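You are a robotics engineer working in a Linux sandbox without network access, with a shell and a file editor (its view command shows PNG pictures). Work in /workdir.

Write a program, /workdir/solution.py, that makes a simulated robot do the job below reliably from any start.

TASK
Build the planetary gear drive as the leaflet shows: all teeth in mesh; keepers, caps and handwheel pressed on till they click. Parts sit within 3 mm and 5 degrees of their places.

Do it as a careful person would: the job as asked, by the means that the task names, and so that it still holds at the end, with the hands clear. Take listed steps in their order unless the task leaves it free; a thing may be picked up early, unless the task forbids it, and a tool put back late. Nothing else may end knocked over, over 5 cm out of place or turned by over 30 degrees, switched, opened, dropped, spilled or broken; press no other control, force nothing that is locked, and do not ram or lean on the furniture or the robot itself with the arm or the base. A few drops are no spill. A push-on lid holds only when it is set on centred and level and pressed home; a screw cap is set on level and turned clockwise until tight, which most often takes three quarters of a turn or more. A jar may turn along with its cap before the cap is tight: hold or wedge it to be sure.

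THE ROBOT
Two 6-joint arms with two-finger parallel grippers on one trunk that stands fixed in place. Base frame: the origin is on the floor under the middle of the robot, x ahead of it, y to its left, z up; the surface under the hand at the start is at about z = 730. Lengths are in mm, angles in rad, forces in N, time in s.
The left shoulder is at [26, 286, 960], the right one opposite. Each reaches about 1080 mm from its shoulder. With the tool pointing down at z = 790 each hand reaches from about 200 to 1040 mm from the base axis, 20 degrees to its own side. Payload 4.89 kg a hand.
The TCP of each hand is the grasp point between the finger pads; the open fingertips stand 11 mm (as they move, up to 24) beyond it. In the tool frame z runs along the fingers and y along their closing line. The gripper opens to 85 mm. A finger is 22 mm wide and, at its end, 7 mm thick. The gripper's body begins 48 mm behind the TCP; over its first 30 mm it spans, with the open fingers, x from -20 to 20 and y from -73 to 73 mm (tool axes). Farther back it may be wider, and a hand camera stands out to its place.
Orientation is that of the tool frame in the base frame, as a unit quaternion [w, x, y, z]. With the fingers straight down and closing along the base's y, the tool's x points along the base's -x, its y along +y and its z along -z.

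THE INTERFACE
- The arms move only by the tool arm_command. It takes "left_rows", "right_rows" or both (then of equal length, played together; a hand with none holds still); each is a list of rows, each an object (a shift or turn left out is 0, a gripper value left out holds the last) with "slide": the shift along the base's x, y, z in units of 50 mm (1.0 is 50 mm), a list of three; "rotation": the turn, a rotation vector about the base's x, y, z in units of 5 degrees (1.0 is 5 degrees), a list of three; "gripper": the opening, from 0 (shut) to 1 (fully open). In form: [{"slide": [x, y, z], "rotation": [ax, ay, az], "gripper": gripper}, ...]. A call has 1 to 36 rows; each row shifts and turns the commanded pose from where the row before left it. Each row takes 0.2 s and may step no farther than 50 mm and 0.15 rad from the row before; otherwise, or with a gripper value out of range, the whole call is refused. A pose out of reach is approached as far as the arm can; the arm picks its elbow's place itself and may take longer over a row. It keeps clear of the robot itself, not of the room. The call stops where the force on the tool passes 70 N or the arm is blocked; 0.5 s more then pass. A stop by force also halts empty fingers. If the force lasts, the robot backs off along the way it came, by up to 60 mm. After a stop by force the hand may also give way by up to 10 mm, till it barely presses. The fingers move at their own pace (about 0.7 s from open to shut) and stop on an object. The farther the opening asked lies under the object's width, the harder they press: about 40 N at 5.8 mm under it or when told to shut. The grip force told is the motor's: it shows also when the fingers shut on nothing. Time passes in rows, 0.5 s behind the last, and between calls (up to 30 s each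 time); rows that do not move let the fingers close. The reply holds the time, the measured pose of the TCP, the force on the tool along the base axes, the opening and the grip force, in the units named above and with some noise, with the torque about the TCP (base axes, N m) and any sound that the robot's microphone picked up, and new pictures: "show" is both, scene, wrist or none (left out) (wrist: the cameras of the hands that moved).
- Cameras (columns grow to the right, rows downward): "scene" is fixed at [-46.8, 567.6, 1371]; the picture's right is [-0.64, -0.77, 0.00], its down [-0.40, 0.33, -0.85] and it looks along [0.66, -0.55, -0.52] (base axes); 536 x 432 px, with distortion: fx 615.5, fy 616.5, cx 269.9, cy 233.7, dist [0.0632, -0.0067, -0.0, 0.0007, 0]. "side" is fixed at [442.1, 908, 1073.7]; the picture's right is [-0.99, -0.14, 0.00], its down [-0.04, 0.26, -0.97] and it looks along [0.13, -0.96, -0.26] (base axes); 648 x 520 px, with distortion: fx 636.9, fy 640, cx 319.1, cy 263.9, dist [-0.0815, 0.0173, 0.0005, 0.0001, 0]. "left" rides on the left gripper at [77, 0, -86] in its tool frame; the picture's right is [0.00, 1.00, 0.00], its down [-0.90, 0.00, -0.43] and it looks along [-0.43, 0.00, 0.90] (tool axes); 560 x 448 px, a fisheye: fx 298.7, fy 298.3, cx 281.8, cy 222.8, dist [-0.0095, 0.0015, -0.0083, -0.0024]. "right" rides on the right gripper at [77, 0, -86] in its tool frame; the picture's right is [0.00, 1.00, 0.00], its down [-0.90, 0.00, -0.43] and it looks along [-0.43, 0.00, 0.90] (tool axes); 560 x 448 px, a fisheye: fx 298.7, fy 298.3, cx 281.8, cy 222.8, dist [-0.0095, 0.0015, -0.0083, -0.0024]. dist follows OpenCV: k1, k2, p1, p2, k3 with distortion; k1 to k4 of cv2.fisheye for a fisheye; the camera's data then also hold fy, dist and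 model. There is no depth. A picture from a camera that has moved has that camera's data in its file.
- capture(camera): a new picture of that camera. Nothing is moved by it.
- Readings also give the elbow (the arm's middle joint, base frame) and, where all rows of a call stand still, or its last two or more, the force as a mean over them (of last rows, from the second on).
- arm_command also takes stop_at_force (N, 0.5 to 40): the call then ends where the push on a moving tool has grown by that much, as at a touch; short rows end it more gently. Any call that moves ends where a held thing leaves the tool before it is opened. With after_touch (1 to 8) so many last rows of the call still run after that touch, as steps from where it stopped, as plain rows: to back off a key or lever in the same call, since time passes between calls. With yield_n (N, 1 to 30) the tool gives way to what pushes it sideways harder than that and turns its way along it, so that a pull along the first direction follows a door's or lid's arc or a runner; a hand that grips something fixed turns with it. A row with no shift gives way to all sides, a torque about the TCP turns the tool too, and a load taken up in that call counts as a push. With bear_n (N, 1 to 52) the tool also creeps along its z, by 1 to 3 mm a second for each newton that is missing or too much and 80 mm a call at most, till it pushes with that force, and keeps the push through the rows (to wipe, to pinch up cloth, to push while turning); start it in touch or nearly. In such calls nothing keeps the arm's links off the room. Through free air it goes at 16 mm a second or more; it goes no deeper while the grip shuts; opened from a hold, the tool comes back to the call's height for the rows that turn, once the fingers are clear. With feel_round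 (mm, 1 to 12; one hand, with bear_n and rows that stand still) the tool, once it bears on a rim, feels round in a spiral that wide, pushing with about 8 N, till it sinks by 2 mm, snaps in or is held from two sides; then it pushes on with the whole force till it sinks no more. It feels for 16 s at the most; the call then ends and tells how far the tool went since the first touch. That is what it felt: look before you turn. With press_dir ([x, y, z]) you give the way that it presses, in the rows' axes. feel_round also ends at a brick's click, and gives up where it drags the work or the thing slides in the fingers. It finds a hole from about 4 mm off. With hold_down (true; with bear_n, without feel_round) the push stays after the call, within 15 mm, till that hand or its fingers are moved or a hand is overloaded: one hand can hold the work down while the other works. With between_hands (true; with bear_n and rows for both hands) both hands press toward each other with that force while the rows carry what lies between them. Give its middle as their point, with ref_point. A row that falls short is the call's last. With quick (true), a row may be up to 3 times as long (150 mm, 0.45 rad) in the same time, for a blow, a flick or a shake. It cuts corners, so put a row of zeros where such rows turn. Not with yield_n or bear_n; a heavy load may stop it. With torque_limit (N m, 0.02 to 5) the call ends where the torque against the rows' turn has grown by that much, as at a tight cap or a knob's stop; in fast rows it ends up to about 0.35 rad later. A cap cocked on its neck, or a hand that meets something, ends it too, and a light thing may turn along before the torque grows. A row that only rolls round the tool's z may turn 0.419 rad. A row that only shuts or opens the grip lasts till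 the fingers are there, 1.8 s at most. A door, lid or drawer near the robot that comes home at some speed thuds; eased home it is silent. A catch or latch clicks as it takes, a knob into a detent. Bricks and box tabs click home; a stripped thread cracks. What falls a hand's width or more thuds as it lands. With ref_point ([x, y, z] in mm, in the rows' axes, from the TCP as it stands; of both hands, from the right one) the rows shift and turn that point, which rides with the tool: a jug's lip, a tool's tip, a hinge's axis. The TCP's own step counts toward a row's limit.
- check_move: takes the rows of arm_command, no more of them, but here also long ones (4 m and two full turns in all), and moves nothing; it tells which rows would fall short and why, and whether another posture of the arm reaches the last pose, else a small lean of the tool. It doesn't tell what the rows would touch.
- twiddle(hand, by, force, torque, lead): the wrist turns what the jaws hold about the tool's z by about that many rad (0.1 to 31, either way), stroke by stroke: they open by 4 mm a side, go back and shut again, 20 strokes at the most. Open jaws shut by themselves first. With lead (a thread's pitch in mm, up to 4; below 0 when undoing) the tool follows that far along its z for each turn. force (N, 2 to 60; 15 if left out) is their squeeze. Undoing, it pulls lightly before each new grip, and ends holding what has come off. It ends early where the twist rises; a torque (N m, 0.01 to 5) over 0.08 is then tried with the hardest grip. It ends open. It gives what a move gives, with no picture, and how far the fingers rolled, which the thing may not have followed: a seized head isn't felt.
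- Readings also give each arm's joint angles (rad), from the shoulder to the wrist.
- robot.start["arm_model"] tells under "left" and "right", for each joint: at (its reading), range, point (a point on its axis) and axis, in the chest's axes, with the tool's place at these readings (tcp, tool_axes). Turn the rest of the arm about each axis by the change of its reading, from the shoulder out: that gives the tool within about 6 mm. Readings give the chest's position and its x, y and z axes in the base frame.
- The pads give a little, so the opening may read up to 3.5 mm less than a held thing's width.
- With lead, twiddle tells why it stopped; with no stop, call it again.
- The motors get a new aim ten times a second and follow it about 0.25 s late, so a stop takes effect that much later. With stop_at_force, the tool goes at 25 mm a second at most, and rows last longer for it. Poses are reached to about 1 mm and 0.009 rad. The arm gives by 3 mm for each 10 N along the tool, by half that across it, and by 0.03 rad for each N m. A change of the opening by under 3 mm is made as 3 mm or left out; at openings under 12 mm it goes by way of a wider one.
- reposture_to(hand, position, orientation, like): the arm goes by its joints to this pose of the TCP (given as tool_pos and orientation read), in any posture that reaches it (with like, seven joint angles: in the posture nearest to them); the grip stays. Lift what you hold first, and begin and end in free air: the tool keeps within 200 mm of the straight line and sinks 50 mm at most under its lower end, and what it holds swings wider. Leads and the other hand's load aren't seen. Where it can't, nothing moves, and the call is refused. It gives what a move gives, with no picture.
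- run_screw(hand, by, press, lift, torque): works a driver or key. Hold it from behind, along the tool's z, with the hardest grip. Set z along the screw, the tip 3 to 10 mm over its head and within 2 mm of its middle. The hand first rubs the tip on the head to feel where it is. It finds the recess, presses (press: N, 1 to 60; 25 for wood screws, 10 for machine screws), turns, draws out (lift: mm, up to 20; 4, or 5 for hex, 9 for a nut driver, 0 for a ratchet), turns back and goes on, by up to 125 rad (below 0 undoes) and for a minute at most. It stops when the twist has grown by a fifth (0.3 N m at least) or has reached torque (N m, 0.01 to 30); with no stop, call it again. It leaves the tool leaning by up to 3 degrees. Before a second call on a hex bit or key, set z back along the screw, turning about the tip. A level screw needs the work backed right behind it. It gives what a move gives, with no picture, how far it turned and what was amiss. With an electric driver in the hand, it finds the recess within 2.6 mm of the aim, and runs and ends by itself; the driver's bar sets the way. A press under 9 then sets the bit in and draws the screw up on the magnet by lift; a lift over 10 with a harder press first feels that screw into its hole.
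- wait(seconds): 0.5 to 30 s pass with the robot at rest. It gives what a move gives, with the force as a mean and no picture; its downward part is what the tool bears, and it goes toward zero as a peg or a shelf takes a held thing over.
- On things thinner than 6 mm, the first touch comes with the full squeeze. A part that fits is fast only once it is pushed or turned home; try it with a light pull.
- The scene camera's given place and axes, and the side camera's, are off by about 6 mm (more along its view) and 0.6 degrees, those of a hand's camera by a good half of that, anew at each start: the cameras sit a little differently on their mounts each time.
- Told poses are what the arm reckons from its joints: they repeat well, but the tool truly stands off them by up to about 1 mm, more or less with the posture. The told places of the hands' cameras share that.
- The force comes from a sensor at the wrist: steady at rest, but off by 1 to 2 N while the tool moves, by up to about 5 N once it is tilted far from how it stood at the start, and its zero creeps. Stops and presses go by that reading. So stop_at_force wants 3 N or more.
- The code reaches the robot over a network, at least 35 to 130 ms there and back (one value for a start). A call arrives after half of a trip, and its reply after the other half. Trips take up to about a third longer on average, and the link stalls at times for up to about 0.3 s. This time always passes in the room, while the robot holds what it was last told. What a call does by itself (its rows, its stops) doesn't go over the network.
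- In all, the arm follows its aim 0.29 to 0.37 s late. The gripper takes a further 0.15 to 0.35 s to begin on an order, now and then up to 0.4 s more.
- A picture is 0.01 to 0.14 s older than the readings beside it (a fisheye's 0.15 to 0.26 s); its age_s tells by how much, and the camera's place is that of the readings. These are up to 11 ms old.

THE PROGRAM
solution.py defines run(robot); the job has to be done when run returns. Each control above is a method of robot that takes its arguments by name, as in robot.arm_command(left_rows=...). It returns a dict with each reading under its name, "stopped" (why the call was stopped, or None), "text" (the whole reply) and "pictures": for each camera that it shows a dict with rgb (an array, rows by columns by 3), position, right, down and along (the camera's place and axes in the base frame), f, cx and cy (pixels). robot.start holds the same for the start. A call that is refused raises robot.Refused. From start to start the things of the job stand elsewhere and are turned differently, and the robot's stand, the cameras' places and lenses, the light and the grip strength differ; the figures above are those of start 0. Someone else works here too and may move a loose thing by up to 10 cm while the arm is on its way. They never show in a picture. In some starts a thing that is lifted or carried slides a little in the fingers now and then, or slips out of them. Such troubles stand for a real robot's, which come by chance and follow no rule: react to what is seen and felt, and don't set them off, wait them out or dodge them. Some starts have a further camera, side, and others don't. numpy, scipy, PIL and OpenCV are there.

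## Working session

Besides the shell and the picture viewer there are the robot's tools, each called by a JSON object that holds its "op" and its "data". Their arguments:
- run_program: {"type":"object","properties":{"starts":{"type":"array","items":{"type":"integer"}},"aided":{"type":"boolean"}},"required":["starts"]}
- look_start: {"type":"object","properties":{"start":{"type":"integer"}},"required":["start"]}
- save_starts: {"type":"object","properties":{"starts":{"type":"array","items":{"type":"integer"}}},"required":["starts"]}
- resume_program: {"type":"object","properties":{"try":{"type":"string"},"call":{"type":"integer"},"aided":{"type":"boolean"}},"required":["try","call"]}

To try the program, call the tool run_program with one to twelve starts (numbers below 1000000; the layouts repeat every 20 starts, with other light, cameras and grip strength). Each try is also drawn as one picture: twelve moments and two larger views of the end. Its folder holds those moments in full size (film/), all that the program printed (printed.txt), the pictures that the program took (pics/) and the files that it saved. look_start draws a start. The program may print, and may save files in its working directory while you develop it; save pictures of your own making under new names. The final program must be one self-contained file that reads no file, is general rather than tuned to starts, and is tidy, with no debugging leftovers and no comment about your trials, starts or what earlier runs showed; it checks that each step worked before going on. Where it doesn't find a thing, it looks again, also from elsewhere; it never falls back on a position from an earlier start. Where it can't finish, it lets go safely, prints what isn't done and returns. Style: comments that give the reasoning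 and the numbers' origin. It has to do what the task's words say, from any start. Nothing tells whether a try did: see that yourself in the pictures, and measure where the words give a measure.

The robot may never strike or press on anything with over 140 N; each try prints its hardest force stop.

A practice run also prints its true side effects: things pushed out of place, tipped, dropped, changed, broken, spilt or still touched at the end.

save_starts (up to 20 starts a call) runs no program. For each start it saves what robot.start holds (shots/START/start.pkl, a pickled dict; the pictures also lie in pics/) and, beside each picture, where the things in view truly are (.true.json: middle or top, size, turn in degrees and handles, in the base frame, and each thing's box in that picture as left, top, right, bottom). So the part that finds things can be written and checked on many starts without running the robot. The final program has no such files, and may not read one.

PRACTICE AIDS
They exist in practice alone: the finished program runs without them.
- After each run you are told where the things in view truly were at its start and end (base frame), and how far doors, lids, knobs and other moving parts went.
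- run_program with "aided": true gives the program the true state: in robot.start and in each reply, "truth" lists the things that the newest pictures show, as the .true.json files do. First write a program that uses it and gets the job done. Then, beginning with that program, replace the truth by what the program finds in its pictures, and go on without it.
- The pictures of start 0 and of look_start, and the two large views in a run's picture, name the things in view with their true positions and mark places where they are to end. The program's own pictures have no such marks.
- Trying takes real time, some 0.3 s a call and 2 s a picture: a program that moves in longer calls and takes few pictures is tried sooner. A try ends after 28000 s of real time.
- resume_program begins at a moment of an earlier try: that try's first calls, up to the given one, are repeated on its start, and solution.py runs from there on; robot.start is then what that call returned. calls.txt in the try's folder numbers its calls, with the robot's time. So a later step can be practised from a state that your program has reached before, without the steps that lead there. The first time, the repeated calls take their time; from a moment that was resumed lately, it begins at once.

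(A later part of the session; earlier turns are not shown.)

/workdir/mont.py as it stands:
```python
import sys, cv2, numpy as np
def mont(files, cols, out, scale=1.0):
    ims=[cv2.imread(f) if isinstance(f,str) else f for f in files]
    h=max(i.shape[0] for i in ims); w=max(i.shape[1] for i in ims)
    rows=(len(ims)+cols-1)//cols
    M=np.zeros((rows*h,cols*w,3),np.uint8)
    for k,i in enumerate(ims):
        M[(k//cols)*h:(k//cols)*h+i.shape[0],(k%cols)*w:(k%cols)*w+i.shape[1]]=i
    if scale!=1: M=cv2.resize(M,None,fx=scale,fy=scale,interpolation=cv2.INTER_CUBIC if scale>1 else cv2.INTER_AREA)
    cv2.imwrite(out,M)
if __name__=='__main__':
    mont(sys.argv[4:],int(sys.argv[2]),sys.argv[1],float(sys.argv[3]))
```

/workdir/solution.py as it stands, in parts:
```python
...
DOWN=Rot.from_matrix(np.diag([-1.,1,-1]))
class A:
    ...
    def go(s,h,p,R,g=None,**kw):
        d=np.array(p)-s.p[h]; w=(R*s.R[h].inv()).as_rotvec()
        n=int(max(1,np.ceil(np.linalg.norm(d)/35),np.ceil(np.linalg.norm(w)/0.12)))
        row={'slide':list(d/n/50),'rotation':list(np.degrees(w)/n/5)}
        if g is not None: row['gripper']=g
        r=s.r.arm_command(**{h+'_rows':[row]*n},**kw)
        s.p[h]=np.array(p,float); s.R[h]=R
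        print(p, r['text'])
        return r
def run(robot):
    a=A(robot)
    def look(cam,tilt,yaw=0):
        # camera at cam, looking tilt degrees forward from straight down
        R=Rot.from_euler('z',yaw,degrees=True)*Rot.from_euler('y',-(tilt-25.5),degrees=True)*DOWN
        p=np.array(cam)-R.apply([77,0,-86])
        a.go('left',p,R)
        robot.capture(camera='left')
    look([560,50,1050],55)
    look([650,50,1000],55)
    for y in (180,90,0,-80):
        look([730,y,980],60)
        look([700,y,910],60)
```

View /workdir/v/a.png

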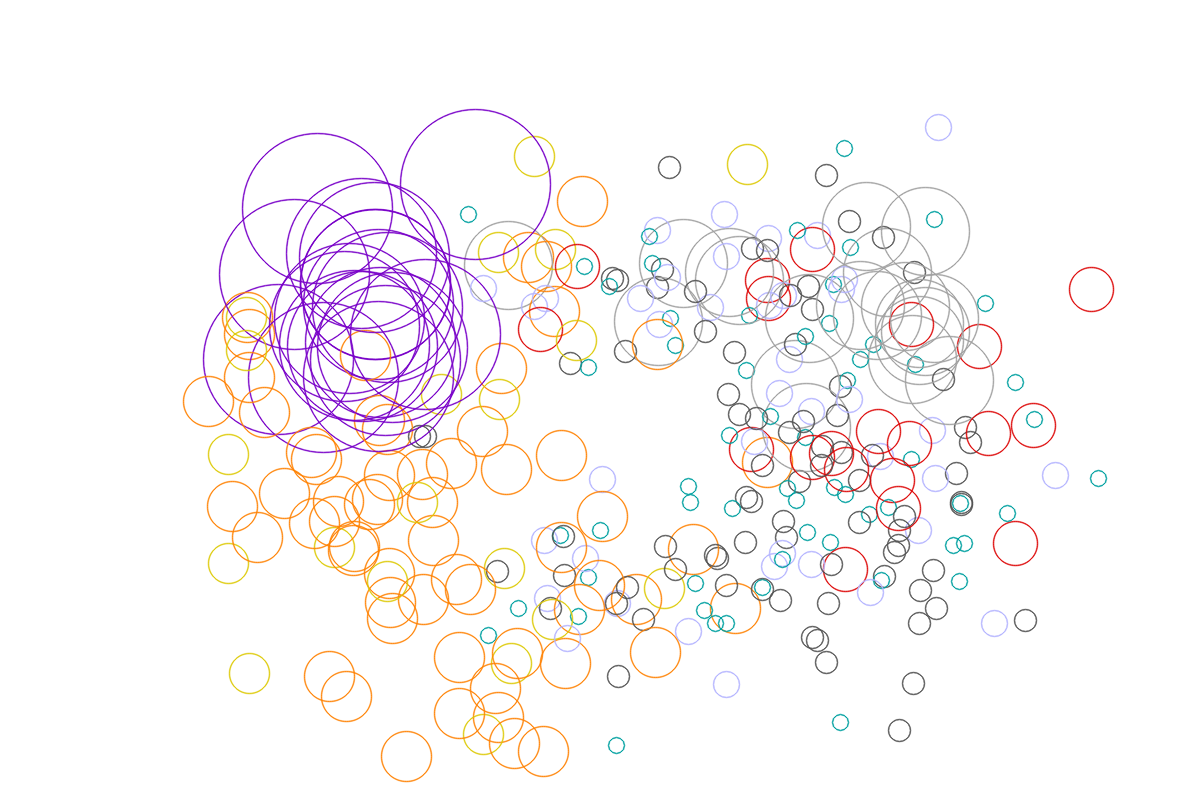

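{"op": "run_program", "data": {"starts": [0]}}

```text
start 0: the program ran to its end; ended at 17 s after 20 calls; force stops 0; side effects: none; picture: runs/002_start0/film.png
truly, at the start (base frame, mm): ball bearing middle [614.0, 181.0, 735.0], turned 120.0 degrees; ball bearing middle [763.0, -57.0, 735.0], turned -80.0 degrees; ball bearing middle [479.0, 103.0, 735.0], turned -42.0 degrees; ball bearing middle [447.0, -228.0, 735.0], turned -120.0 degrees; planet gear middle [588.0, -167.0, 736.0], turned 30.0 degrees; planet gear middle [793.0, 72.0, 736.0], turned 77.0 degrees; planet gear middle [716.0, 351.0, 736.0], turned 88.0 degrees; sun gear middle [503.0, 266.0, 747.0], turned 26.0 degrees; ring gear middle [743.0, 213.0, 736.0], turned -100.0 degrees; planet carrier middle [719.0, -325.0, 735.0], turned -111.0 degrees; pin cap middle [515.0, 40.0, 736.0], turned -169.0 degrees; pin cap middle [473.0, 12.0, 736.0], turned -160.0 degrees; pin cap middle [766.0, -233.0, 736.0], turned 82.0 degrees; ribbed handwheel middle [752.0, -168.0, 738.0], turned -95.0 degrees; ring keeper middle [620.0, -332.0, 740.0], turned -124.0 degrees; ring keeper middle [815.0, -217.0, 740.0], turned 174.0 degrees
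truly, at the end (base frame, mm): ball bearing middle [614.0, 181.0, 735.0], turned 120.0 degrees; ball bearing middle [763.0, -57.0, 735.0], turned -80.0 degrees; ball bearing middle [479.0, 103.0, 735.0], turned -42.0 degrees; ball bearing middle [447.0, -228.0, 735.0], turned -120.0 degrees; planet gear middle [588.0, -167.0, 736.0], turned 30.0 degrees; planet gear middle [793.0, 72.0, 736.0], turned 77.0 degrees; planet gear middle [716.0, 351.0, 736.0], turned 88.0 degrees; sun gear middle [503.0, 266.0, 747.0], turned 26.0 degrees; ring gear middle [743.0, 213.0, 736.0], turned -100.0 degrees; planet carrier middle [719.0, -325.0, 735.0], turned -111.0 degrees; pin cap middle [515.0, 40.0, 736.0], turned -169.0 degrees; pin cap middle [473.0, 12.0, 736.0], turned -160.0 degrees; pin cap middle [766.0, -233.0, 736.0], turned 82.0 degrees; ribbed handwheel middle [752.0, -168.0, 738.0], turned -95.0 degrees; ring keeper middle [620.0, -332.0, 740.0], turned -124.0 degrees; ring keeper middle [815.0, -217.0, 740.0], turned 174.0 degrees
[[1.0, -0.0001, 0.0], [0.0001, 1.0, 0.0001], [0.0, -0.0001, 1.0]]
[812.1686529    0.         882.73842802] t: 13.3
left_tool_pos: [812.5, -0.3, 882.8]
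left_orientation: [0.295, -0.001, 0.956, 0.0]
left_ft_force: [1.0, 0.3, 1.6]
left_moment: [-0.05, 0.19, 0.0]
left_gripper_width: 85.3
left_grip_force: 0.0
left_joint angles: [0.417, 0.848, 0.0, 1.293, 2.698, 1.801, 0.353]
left_elbow: [348.1, 284.0, 1241.1]
right_tool_pos: [549.8, -365.5, 1014.0]
right_orientation: [0.0, 0.0, 1.0, 0.0]
right_ft_force: [-0.8, 0.2, -0.2]
right_moment: [-0.01, -0.11, 0.0]
right_gripper_width: 85.3
right_grip_force: 0.0
right_joint angles: [-0.164, 0.01, 0.0, 1.895, 1.906, 1.571, -0.164]
right_elbow: [65.1, -414.1, 1385.0]
left joints allow a turn about the tool's z of: [3.316, -2.618]
chest position: [-0.1, -0.1, 959.9]
chest axes: [[1.0, 0.0, 0.0], [0.0, 1.0, 0.0], [0.0, 0.0, 1.0]]
[842.1686529  -80.         952.73842802] t: 15.1
left_tool_pos: [841.4, -79.6, 952.3]
left_orientation: [0.293, -0.001, 0.956, 0.001]
left_ft_force: [0.9, 0.9, 1.0]
left_moment: [-0.12, 0.14, -0.05]
left_gripper_width: 85.3
left_grip_force: 0.0
left_joint angles: [0.494, 0.939, 0.0, 0.913, 2.391, 1.841, 0.421]
left_elbow: [359.1, 251.0, 1210.9]
right_tool_pos: [549.8, -365.6, 1014.0]
right_orientation: [0.0, 0.0, 1.0, 0.0]
right_ft_force: [-0.9, -0.2, -0.3]
right_moment: [0.03, -0.13, 0.0]
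right_gripper_width: 85.3
right_grip_force: 0.1
right_joint angles: [-0.164, 0.01, 0.0, 1.895, 1.906, 1.571, -0.164]
right_elbow: [65.1, -414.1, 1385.0]
left joints allow a turn about the tool's z of: [3.491, -2.618]
chest position: [-0.1, -0.1, 959.9]
chest axes: [[1.0, -0.0001, 0.0], [0.0001, 1.0, 0.0], [0.0, 0.0, 1.0]]
[812.1686529  -80.         882.73842802] t: 16.6
left_tool_pos: [812.1, -80.5, 882.7]
left_orientation: [0.295, 0.0, 0.956, -0.001]
left_ft_force: [1.2, 0.6, 1.3]
left_moment: [-0.09, 0.19, -0.04]
left_gripper_width: 85.3
left_grip_force: 0.0
left_joint angles: [0.513, 0.949, 0.0, 1.086, 2.573, 1.85, 0.436]
left_elbow: [358.0, 244.0, 1207.2]
right_tool_pos: [549.9, -365.5, 1014.0]
right_orientation: [0.0, 0.0, 1.0, 0.0]
right_ft_force: [-0.8, -0.1, 0.2]
right_moment: [0.02, -0.11, 0.0]
right_gripper_width: 85.3
right_grip_force: 0.0
right_joint angles: [-0.164, 0.01, 0.0, 1.895, 1.906, 1.571, -0.164]
right_elbow: [65.1, -414.1, 1385.0]
left joints allow a turn about the tool's z of: [3.491, -2.618]
chest position: [-0.1, -0.1, 959.9]
chest axes: [[1.0, 0.0, 0.0], [0.0, 1.0, 0.0], [0.0, 0.0, 1.0]]
```

```bash
cd /workdir; ls runs/002_start0 runs/002_start0/*/; cat runs/002_start0/calls.txt | head -8; python3 - <<'EOF'
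import cv2,glob
from mont import mont
fs=sorted(glob.glob('runs/002_start0/pics/*left.png'))
print(fs)
mont([cv2.imread(f)[::-1,::-1] for f in fs[-9:]],3,'v/a.png')
EOF
```

```text
runs/002_start0:
calls.txt
film
film.png
pics
printed.txt
solution.py

runs/002_start0/film/:
00_0s.png
01_0s.png
02_5s.png
03_5s.png
04_5s.png
05_5s.png
06_12s.png
07_12s.png
08_12s.png
09_12s.png
10_17s.png
11_17s.png

runs/002_start0/pics/:
000_left.json
000_left.png
000_right.json
000_right.png
000_scene.json
000_scene.png
000_side.json
000_side.png
002_left.json
002_left.png
004_left.json
004_left.png
007_left.json
007_left.png
009_left.json
009_left.png
011_left.json
011_left.png
013_left.json
013_left.png
016_left.json
016_left.png
018_left.json
018_left.png
020_left.json
020_left.png
022_left.json
022_left.png
1 2.0 s arm_command
2 2.1 s capture
3 3.5 s arm_command
4 3.6 s capture
5 5.4 s arm_command
6 5.5 s capture
7 6.9 s arm_command
8 7.0 s capture
['runs/002_start0/pics/000_left.png', 'runs/002_start0/pics/002_left.png', 'runs/002_start0/pics/004_left.png', 'runs/002_start0/pics/007_left.png', 'runs/002_start0/pics/009_left.png', 'runs/002_start0/pics/011_left.png', 'runs/002_start0/pics/013_left.png', 'runs/002_start0/pics/016_left.png', 'runs/002_start0/pics/018_left.png', 'runs/002_start0/pics/020_left.png', 'runs/002_start0/pics/022_left.png']
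```

View /workdir/v/a.png

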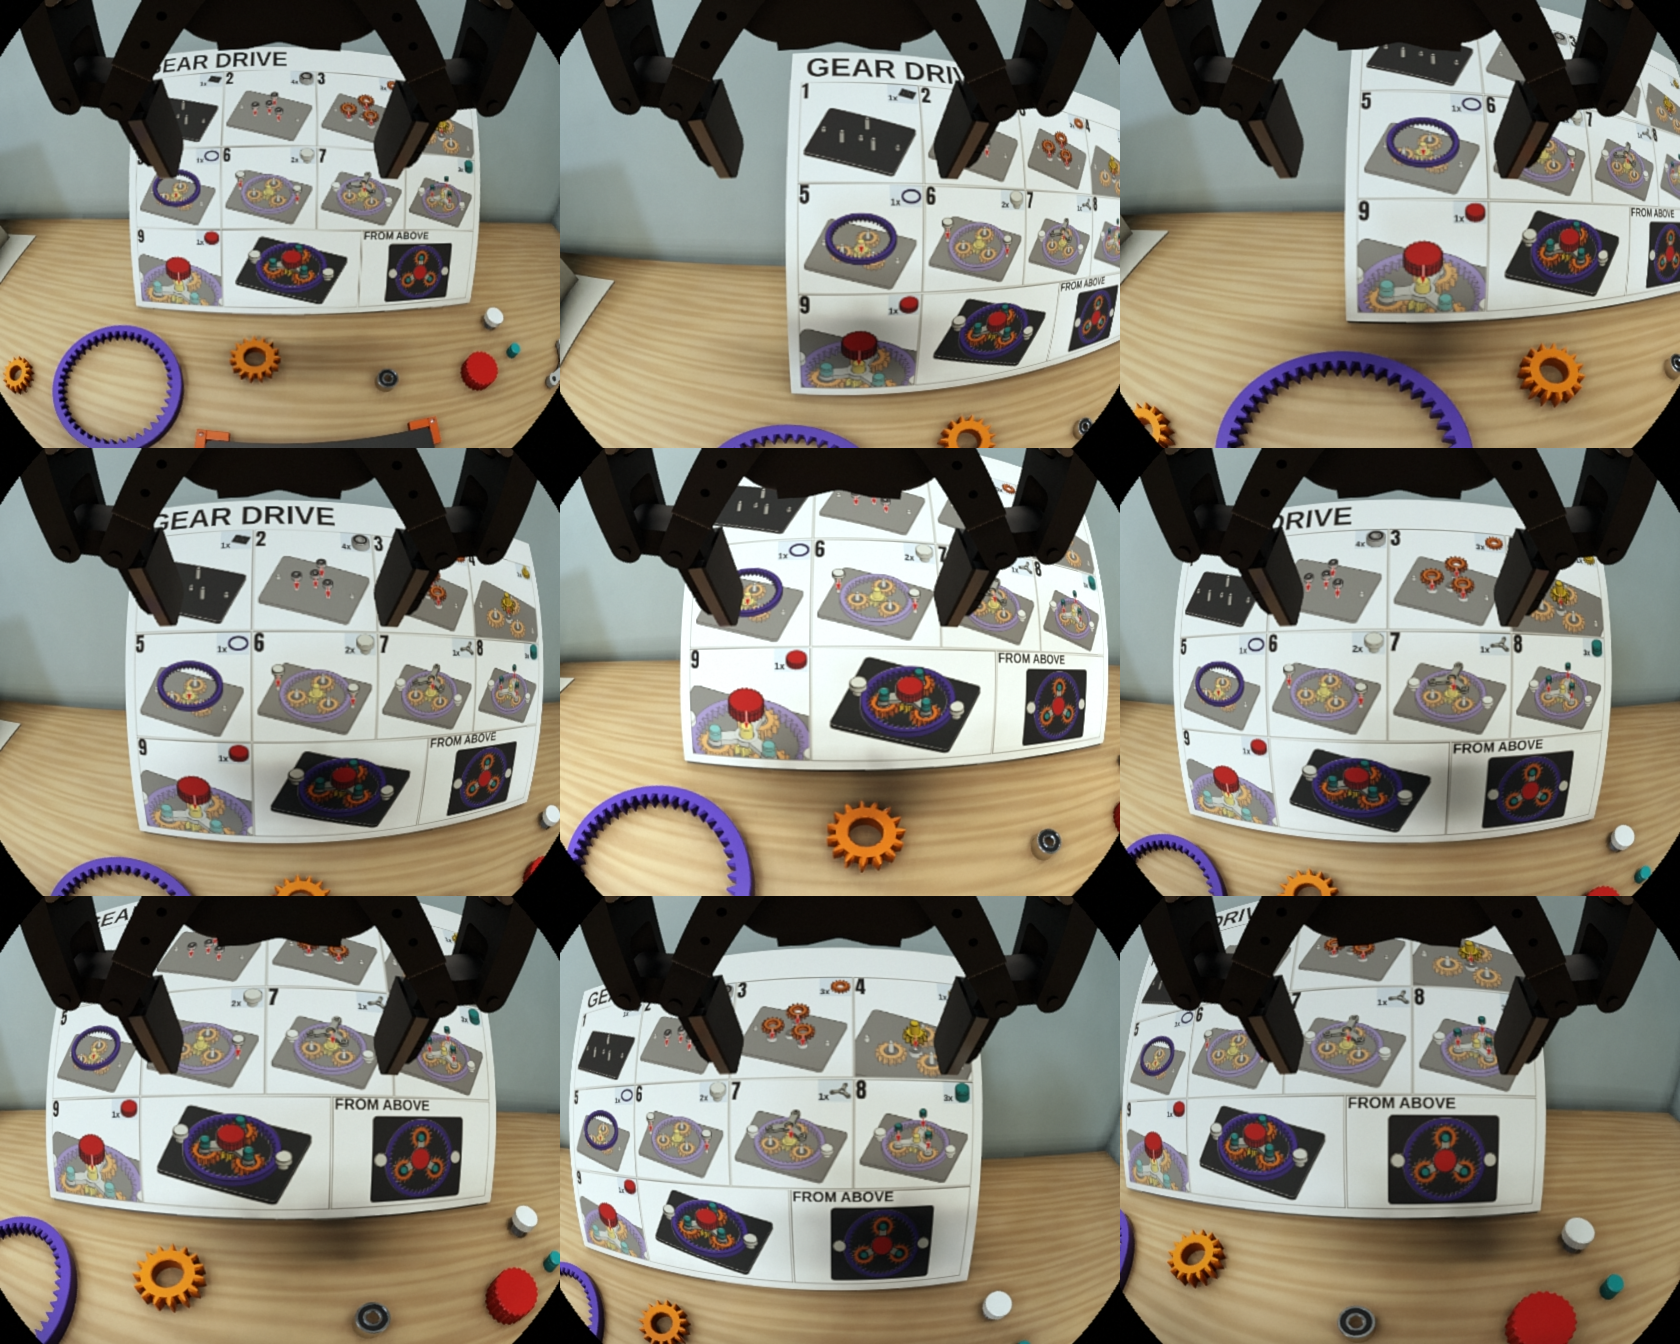

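```bash
cd /workdir; cat > cam.py <<'EOF'
import json, numpy as np, cv2
def load(png):
    d=json.load(open(png[:-4]+'.json')); d['rgb']=cv2.imread(png)[:,:,::-1].copy()
    for k in('position','right','down','along','dist'): d[k]=np.array(d[k],float)
    return d
def Rc(p):
    U,_,Vt=np.linalg.svd(np.array([p['right'],p['down'],p['along']])); return U@Vt
def project(p,X):
    X=np.asarray(X,float); c=(X-p['position'])@Rc(p).T
    r=np.hypot(c[...,0],c[...,1])+1e-12; th=np.arctan2(r,c[...,2]); k=p['dist']; t2=th*th
    td=th*(1+t2*(k[0]+t2*(k[1]+t2*(k[2]+t2*k[3]))))
    return np.stack([p['cx']+p['f']*td*c[...,0]/r,p['cy']+p['fy']*td*c[...,1]/r],-1)
def ray(p,uv):
    uv=np.asarray(uv,float); x=(uv[...,0]-p['cx'])/p['f']; y=(uv[...,1]-p['cy'])/p['fy']
    td=np.hypot(x,y)+1e-12; th=td.copy(); k=p['dist']
    for _ in range(10):
        t2=th*th; th=td/(1+t2*(k[0]+t2*(k[1]+t2*(k[2]+t2*k[3]))))
    return np.stack([np.sin(th)*x/td,np.sin(th)*y/td,np.cos(th)],-1)@Rc(p)
def tri(obs):
    A=np.zeros((3,3)); b=np.zeros(3)
    for p,uv in obs:
        d=ray(p,uv); M=np.eye(3)-np.outer(d,d); A+=M; b+=M@p['position']
    return np.linalg.solve(A,b)
def ortho(p,c,z,half,res):
    g=np.arange(-half,half+1e-6,res)
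    X=np.stack(np.broadcast_arrays(c[0]-g[:,None],c[1]-g[None,:],z),-1)
    uv=project(p,X).astype(np.float32)
    return cv2.remap(p['rgb'],uv[...,0],uv[...,1],cv2.INTER_CUBIC)
def persp(p,target,half,n=400):
    a=np.array(target,float)-p['position']; D=np.linalg.norm(a); a/=D
    r=np.cross(a,[0,0,1.]); r/=np.linalg.norm(r); d=np.cross(a,r)
    g=np.linspace(-half,half,n)
    X=np.array(target)+g[None,:,None]*r+g[:,None,None]*d
    uv=project(p,X).astype(np.float32)
    return cv2.remap(p['rgb'],uv[...,0],uv[...,1],cv2.INTER_CUBIC)
EOF
python3 - <<'EOF'
from cam import *
P=lambda n: load(f'runs/002_start0/pics/{n:03d}_left.png')
f=lambda x,y:(559-x%560,447-y%448)
print(tri([(P(4),f(135,306)),(P(7),f(791,392)),(P(9),f(1346,320)),(P(11),f(139,830))]))
print(tri([(P(7),f(793,55)),(P(11),f(137,505))]))
print(tri([(P(18),f(491,1206)),(P(20),f(968,1280)),(P(22),f(1540,1212))]))
EOF
```

```text
[856.58428653 220.88821481 732.4650095 ]
[997.25692202 217.74159271 997.0133371 ]
[ 855.4517833  -204.39231978  728.15705652]
```

```bash
cd /workdir; python3 - <<'EOF'
s=open('solution.py').read()
s=s[:s.index('def run')].replace("print(p, r['text'])","print(p, r[h+'_tool_pos'], r['stopped'])")
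s+='''
def run(robot):
    a=A(robot)
    def look(cam,tilt,yaw=0,h='left'):
        R=Rot.from_euler('z',yaw,degrees=True)*Rot.from_euler('y',-(tilt-25.5),degrees=True)*DOWN
        p=np.array(cam)-R.apply([77,0,-86])
        a.go(h,p,R)
        robot.wait(seconds=0.5)
        robot.capture(camera=h)
    n=np.array([-0.883,0,0.47]); u=np.array([0.47,0,0.883]); o=np.array([856,0,730.])
    look([650,50,1000],55)
    for v,ys in((225,(165,60,-45,-150)),(135,(-150,-45,60,165)),(50,(165,30,-130))):
        for y in ys:
            t=o+u*v+[0,y,0]
            look(t+n*145,62+(3 if v==50 else 0))
    look([600,0,1000],25.5)
    # plate
    look([560,0,900],25.5)
    look([560,0,870],25.5)
    look([500,0,850],50)
    look([500,0,810],70)
    look([620,0,900],0)
    look([620,0,1000],25.5)
    for (x,y) in ((614,181),(743,213),(716,351),(503,266),(495,25)):
        look([x-50,y,930],25.5)
        look([x-50,y,865],25.5)
        look([x-120,y,800],70)
        look([x-50,y,930],25.5)
    look([500,300,1100],25.5)
    for (x,y) in ((620,-332),(719,-325),(752,-168),(447,-228)):
        look([x-50,y,930],25.5,h='right')
        look([x-50,y,865],25.5,h='right')
        look([x-120,y,790],72,h='right')
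        look([x-50,y,930],25.5,h='right')
'''
open('solution.py','w').write(s)
EOF
```

```text
(no output)
```

{"op": "run_program", "data": {"starts": [0]}}

```text
start 0: the program ran to its end; ended at 173 s after 168 calls; force stops 0; side effects: none; picture: runs/003_start0/film.png
truly, at the start (base frame, mm): ball bearing middle [614.0, 181.0, 735.0], turned 120.0 degrees; ball bearing middle [763.0, -57.0, 735.0], turned -80.0 degrees; ball bearing middle [479.0, 103.0, 735.0], turned -42.0 degrees; ball bearing middle [447.0, -228.0, 735.0], turned -120.0 degrees; planet gear middle [588.0, -167.0, 736.0], turned 30.0 degrees; planet gear middle [793.0, 72.0, 736.0], turned 77.0 degrees; planet gear middle [716.0, 351.0, 736.0], turned 88.0 degrees; sun gear middle [503.0, 266.0, 747.0], turned 26.0 degrees; ring gear middle [743.0, 213.0, 736.0], turned -100.0 degrees; planet carrier middle [719.0, -325.0, 735.0], turned -111.0 degrees; pin cap middle [515.0, 40.0, 736.0], turned -169.0 degrees; pin cap middle [473.0, 12.0, 736.0], turned -160.0 degrees; pin cap middle [766.0, -233.0, 736.0], turned 82.0 degrees; ribbed handwheel middle [752.0, -168.0, 738.0], turned -95.0 degrees; ring keeper middle [620.0, -332.0, 740.0], turned -124.0 degrees; ring keeper middle [815.0, -217.0, 740.0], turned 174.0 degrees
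truly, at the end (base frame, mm): ball bearing middle [614.0, 181.0, 735.0], turned 120.0 degrees; ball bearing middle [763.0, -57.0, 735.0], turned -80.0 degrees; ball bearing middle [479.0, 103.0, 735.0], turned -42.0 degrees; ball bearing middle [447.0, -228.0, 735.0], turned -120.0 degrees; planet gear middle [588.0, -167.0, 736.0], turned 30.0 degrees; planet gear middle [793.0, 72.0, 736.0], turned 77.0 degrees; planet gear middle [716.0, 351.0, 736.0], turned 88.0 degrees; sun gear middle [503.0, 266.0, 747.0], turned 26.0 degrees; ring gear middle [743.0, 213.0, 736.0], turned -100.0 degrees; planet carrier middle [719.0, -325.0, 735.0], turned -111.0 degrees; pin cap middle [515.0, 40.0, 736.0], turned -169.0 degrees; pin cap middle [473.0, 12.0, 736.0], turned -160.0 degrees; pin cap middle [766.0, -233.0, 736.0], turned 82.0 degrees; ribbed handwheel middle [752.0, -168.0, 738.0], turned -95.0 degrees; ring keeper middle [620.0, -332.0, 740.0], turned -124.0 degrees; ring keeper middle [815.0, -217.0, 740.0], turned 174.0 degrees
 894.4] None
[865.58281986 165.         824.91830879] [865.1, 232.8, 825.3] None
[865.58281986  30.         824.91830879] [864.8, 97.2, 825.1] None
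[ 865.58281986 -130.          824.91830879] [865.2, -62.0, 824.5] None
[677.   0. 914.] [676.4, 66.3, 913.3] None
[637.   0. 814.] [636.0, 66.5, 813.5] None
[637.   0. 784.] [636.1, 66.7, 783.4] None
[605.73063673   0.         803.67471039] [604.9, 66.8, 803.1] None
[615.19848131   0.         802.63047472] [613.8, 66.4, 802.7] None
[652.47511257   0.         789.22831109] [651.3, 66.4, 789.3] None
[697.   0. 914.] [696.0, 66.7, 913.8] None
[641. 181. 844.] [640.3, 247.7, 843.2] None
[641. 181. 779.] [640.0, 248.1, 778.6] None
[609.19848131 181.         792.63047472] [608.9, 247.8, 791.7] None
[641. 181. 844.] [640.2, 247.4, 842.5] None
[770. 213. 844.] [769.2, 279.8, 842.7] None
[770. 213. 779.] [769.6, 279.3, 777.8] None
[738.19848131 213.         792.63047472] [737.5, 280.1, 791.0] None
[770. 213. 844.] [768.8, 279.7, 842.4] None
[743. 351. 844.] [742.2, 417.9, 842.6] None
[743. 351. 779.] [742.3, 417.2, 777.4] None
[711.19848131 351.         792.63047472] [710.6, 418.0, 790.8] None
[743. 351. 844.] [742.1, 417.8, 841.4] None
[530. 266. 844.] [529.1, 333.1, 841.1] None
[530. 266. 779.] [528.9, 332.9, 776.6] None
[498.19848131 266.         792.63047472] [497.5, 333.0, 790.5] None
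[530. 266. 844.] [529.3, 333.1, 840.9] None
[522.  25. 844.] [521.0, 91.9, 840.9] None
[522.  25. 779.] [521.4, 92.4, 776.2] None
[490.19848131  25.         792.63047472] [490.3, 92.0, 789.6] None
[522.  25. 844.] [521.2, 92.1, 840.4] None
[ 577.  300. 1014.] [576.9, 367.2, 1010.6] None
[ 647. -332.  844.] [646.8, -332.3, 844.3] None
[ 647. -332.  779.] [647.4, -332.4, 779.1] None
[ 615.38549824 -332.          786.65533306] [615.6, -332.4, 787.7] None
[ 647. -332.  844.] [647.3, -332.6, 844.4] None
[ 746. -325.  844.] [745.9, -324.7, 844.5] None
[ 746. -325.  779.] [746.1, -324.9, 779.1] None
[ 714.38549824 -325.          786.65533306] [714.4, -325.1, 787.1] None
[ 746. -325.  844.] [746.4, -325.1, 844.8] None
[ 779. -168.  844.] [778.9, -168.0, 844.0] None
[ 779. -168.  779.] [779.2, -167.8, 779.8] None
[ 747.38549824 -168.          786.65533306] [747.6, -167.8, 787.6] None
[ 779. -168.  844.] [779.3, -167.6, 844.1] None
[ 474. -228.  844.] [473.7, -228.3, 844.5] None
[ 474. -228.  779.] [473.9, -228.3, 779.1] None
[ 442.38549824 -228.          786.65533306] [442.9, -228.7, 786.8] None
[ 474. -228.  844.] [474.1, -228.3, 844.8] None
```

```bash
cd /workdir; head -12 runs/003_start0/printed.txt; python3 - <<'EOF'
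import cv2,glob
from mont import mont
fs=sorted(glob.glob('runs/003_start0/pics/*left.png'))[1:]
print(fs)
mont([cv2.resize(cv2.imread(f)[::-1,::-1][110:370,140:420],None,fx=1.5,fy=1.5,interpolation=cv2.INTER_CUBIC) for f in fs[1:12]],4,'v/a.png')
mont([cv2.imread(f)[::-1,::-1] for f in fs[13:19]],3,'v/b.png')
EOF
```

```text
[759.36581476  50.         963.06602428] [759.1, 49.9, 963.2] None
[946.76673793 165.         973.49466457] [946.8, 164.4, 974.0] None
[946.76673793  60.         973.49466457] [947.4, 59.4, 973.3] None
[946.76673793 -45.         973.49466457] [947.1, -45.8, 974.4] None
[ 946.76673793 -150.          973.49466457] [945.9, -82.4, 973.1] None
[ 904.46673793 -150.          894.02466457] [903.3, -82.7, 894.3] None
[904.46673793 -45.         894.02466457] [902.9, 22.4, 894.0] None
[904.46673793  60.         894.02466457] [903.0, 127.3, 894.0] None
[904.46673793 165.         894.02466457] [903.6, 232.3, 894.4] None
[865.58281986 165.         824.91830879] [865.1, 232.8, 825.3] None
[865.58281986  30.         824.91830879] [864.8, 97.2, 825.1] None
[ 865.58281986 -130.          824.91830879] [865.2, -62.0, 824.5] None
['runs/003_start0/pics/003_left.png', 'runs/003_start0/pics/007_left.png', 'runs/003_start0/pics/010_left.png', 'runs/003_start0/pics/014_left.png', 'runs/003_start0/pics/017_left.png', 'runs/003_start0/pics/021_left.png', 'runs/003_start0/pics/024_left.png', 'runs/003_start0/pics/028_left.png', 'runs/003_start0/pics/031_left.png', 'runs/003_start0/pics/035_left.png', 'runs/003_start0/pics/038_left.png', 'runs/003_start0/pics/042_left.png', 'runs/003_start0/pics/046_left.png', 'runs/003_start0/pics/049_left.png', 'runs/003_start0/pics/053_left.png', 'runs/003_start0/pics/056_left.png', 'runs/003_start0/pics/060_left.png', 'runs/003_start0/pics/063_left.png',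 'runs/003_start0/pics/067_left.png', 'runs/003_start0/pics/070_left.png', 'runs/003_start0/pics/074_left.png', 'runs/003_start0/pics/077_left.png', 'runs/003_start0/pics/081_left.png', 'runs/003_start0/pics/084_left.png', 'runs/003_start0/pics/088_left.png', 'runs/003_start0/pics/091_left.png', 'runs/003_start0/pics/095_left.png', 'runs/003_start0/pics/098_left.png', 'runs/003_start0/pics/102_left.png', 'runs/003_start0/pics/105_left.png', 'runs/003_start0/pics/109_left.png', 'runs/003_start0/pics/112_left.png', 'runs/003_start0/pics/116_left.png', 'runs/003_start0/pics/119_left.png', 'runs/003_start0/pics/123_left.png', 'runs/003_start0/pics/126_left.png', 'runs/003_start0/pics/130_left.png', 'runs/003_start0/pics/133_left.png', 'runs/003_start0/pics/137_left.png', 'runs/003_start0/pics/140_left.png']
```

View /workdir/v/a.png

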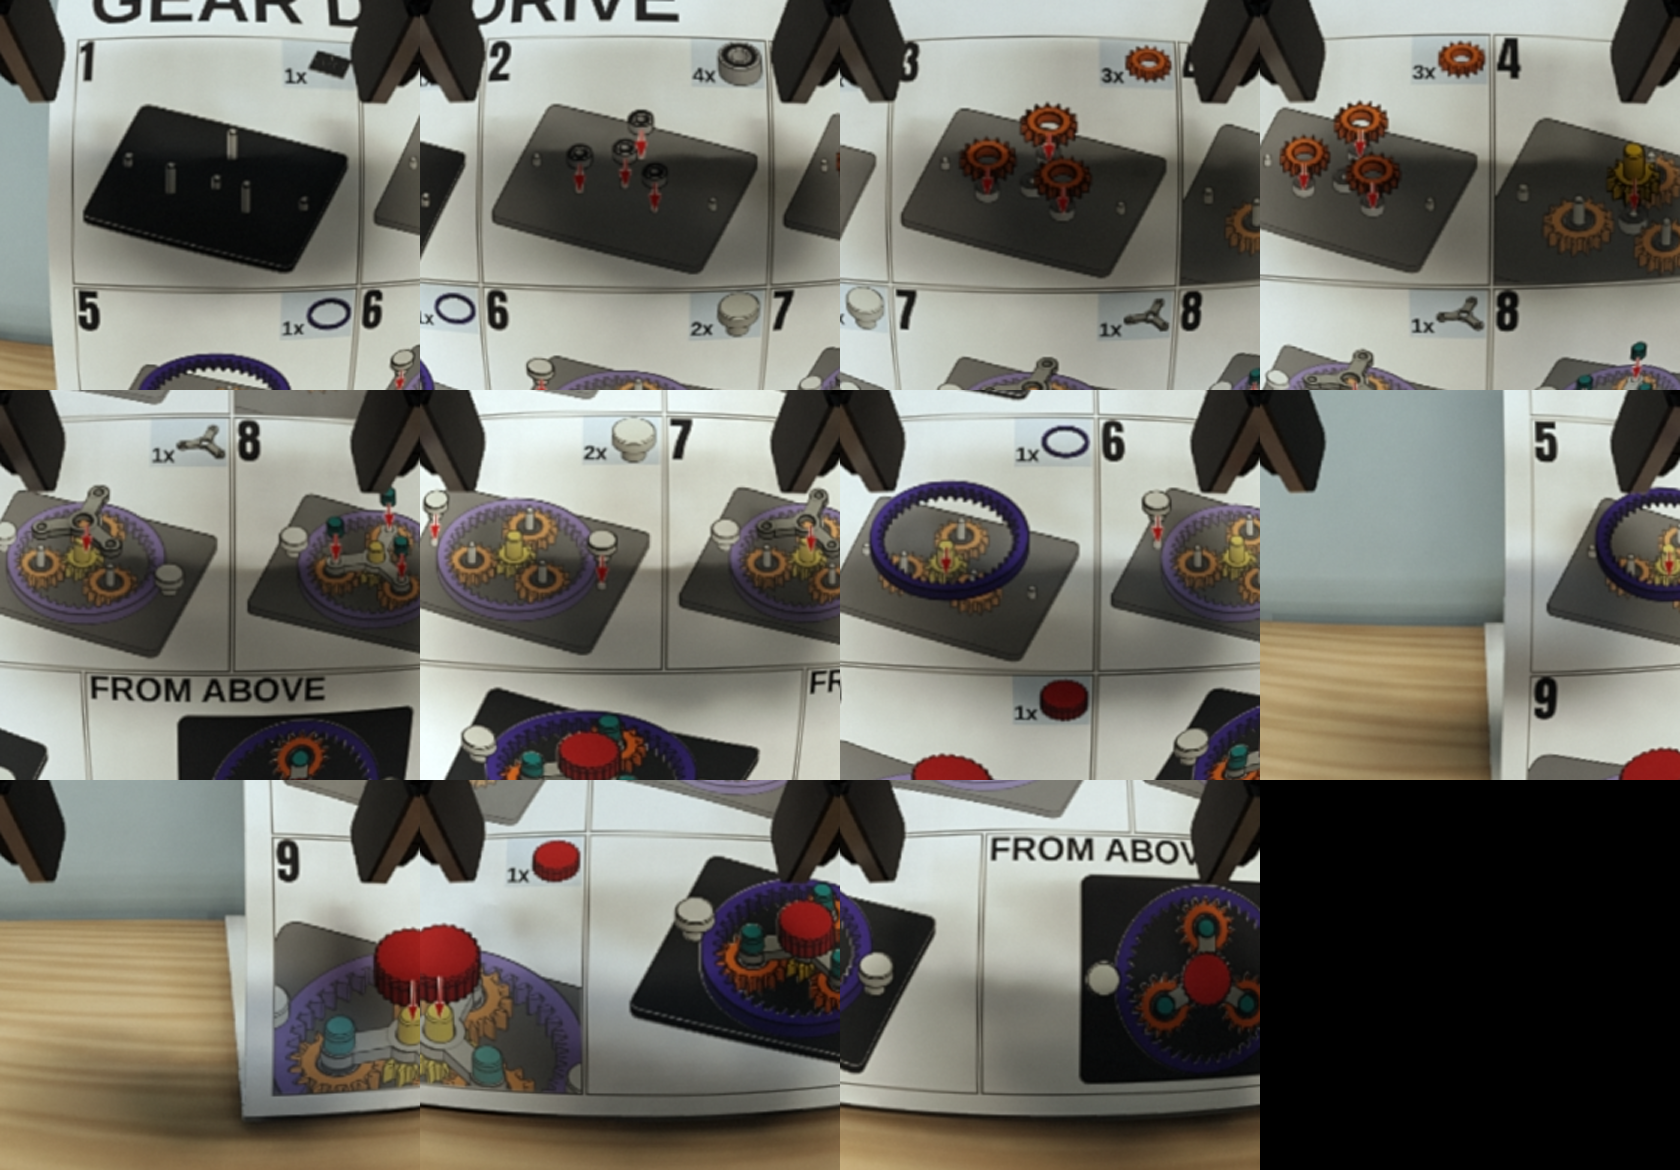

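View /workdir/v/b.png

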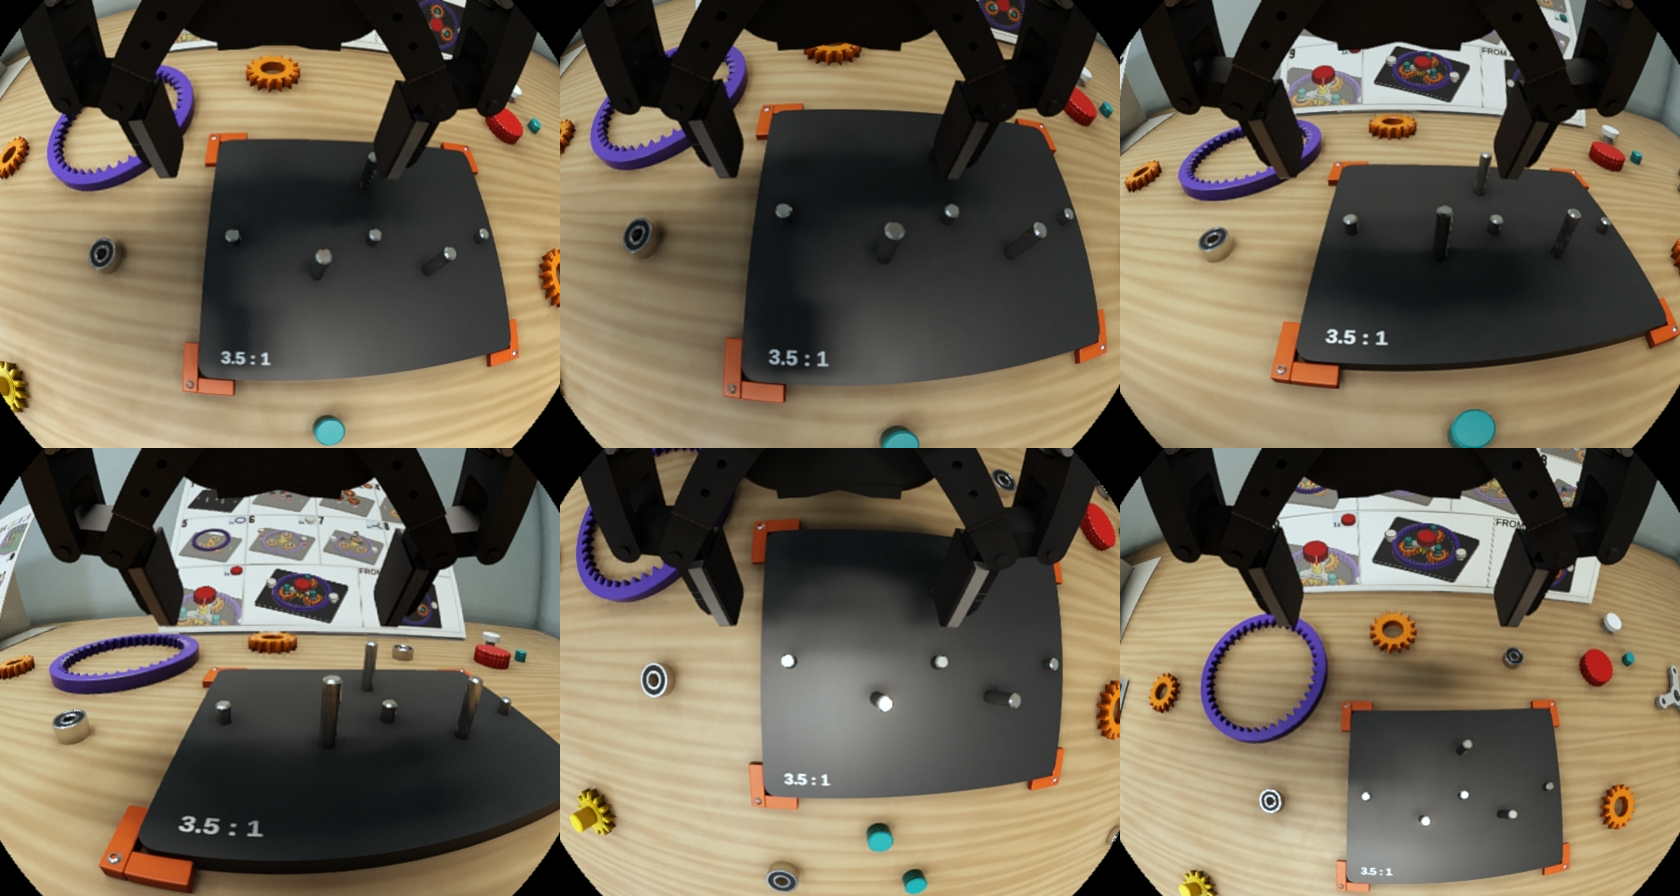

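```bash
cd /workdir; python3 - <<'EOF'
import cv2,glob
from mont import mont
from cam import *
L=[load(f) for f in sorted(glob.glob('runs/003_start0/pics/*left.png'))[1:]]
R=[load(f) for f in sorted(glob.glob('runs/003_start0/pics/*right.png'))[1:]]
ims=[]
for p,t,h in ((L[20],(614,181,736),25),(L[21],(614,181,736),25),(L[28],(716,351,736),40),(L[29],(716,351,736),40),(L[32],(503,266,747),35),(L[33],(503,266,747),35),(L[36],(515,40,736),20),(L[37],(515,40,736),20),
  (R[1],(620,-332,740),25),(R[2],(620,-332,740),25),(R[5],(719,-325,735),55),(R[6],(719,-325,735),55),(R[9],(752,-168,738),35),(R[10],(752,-168,738),35),(R[13],(447,-228,735),20),(R[14],(447,-228,735),20)):
    ims.append(persp(p,t,h,380)[:,:,::-1])
mont(ims,4,'v/a.png')
mont([ortho(L[24],(743,213),742,85,0.25)[:,:,::-1],persp(L[25],(743,213,736),90,681)[:,:,::-1]],2,'v/b.png')
EOF
```

```text
(no output)
```

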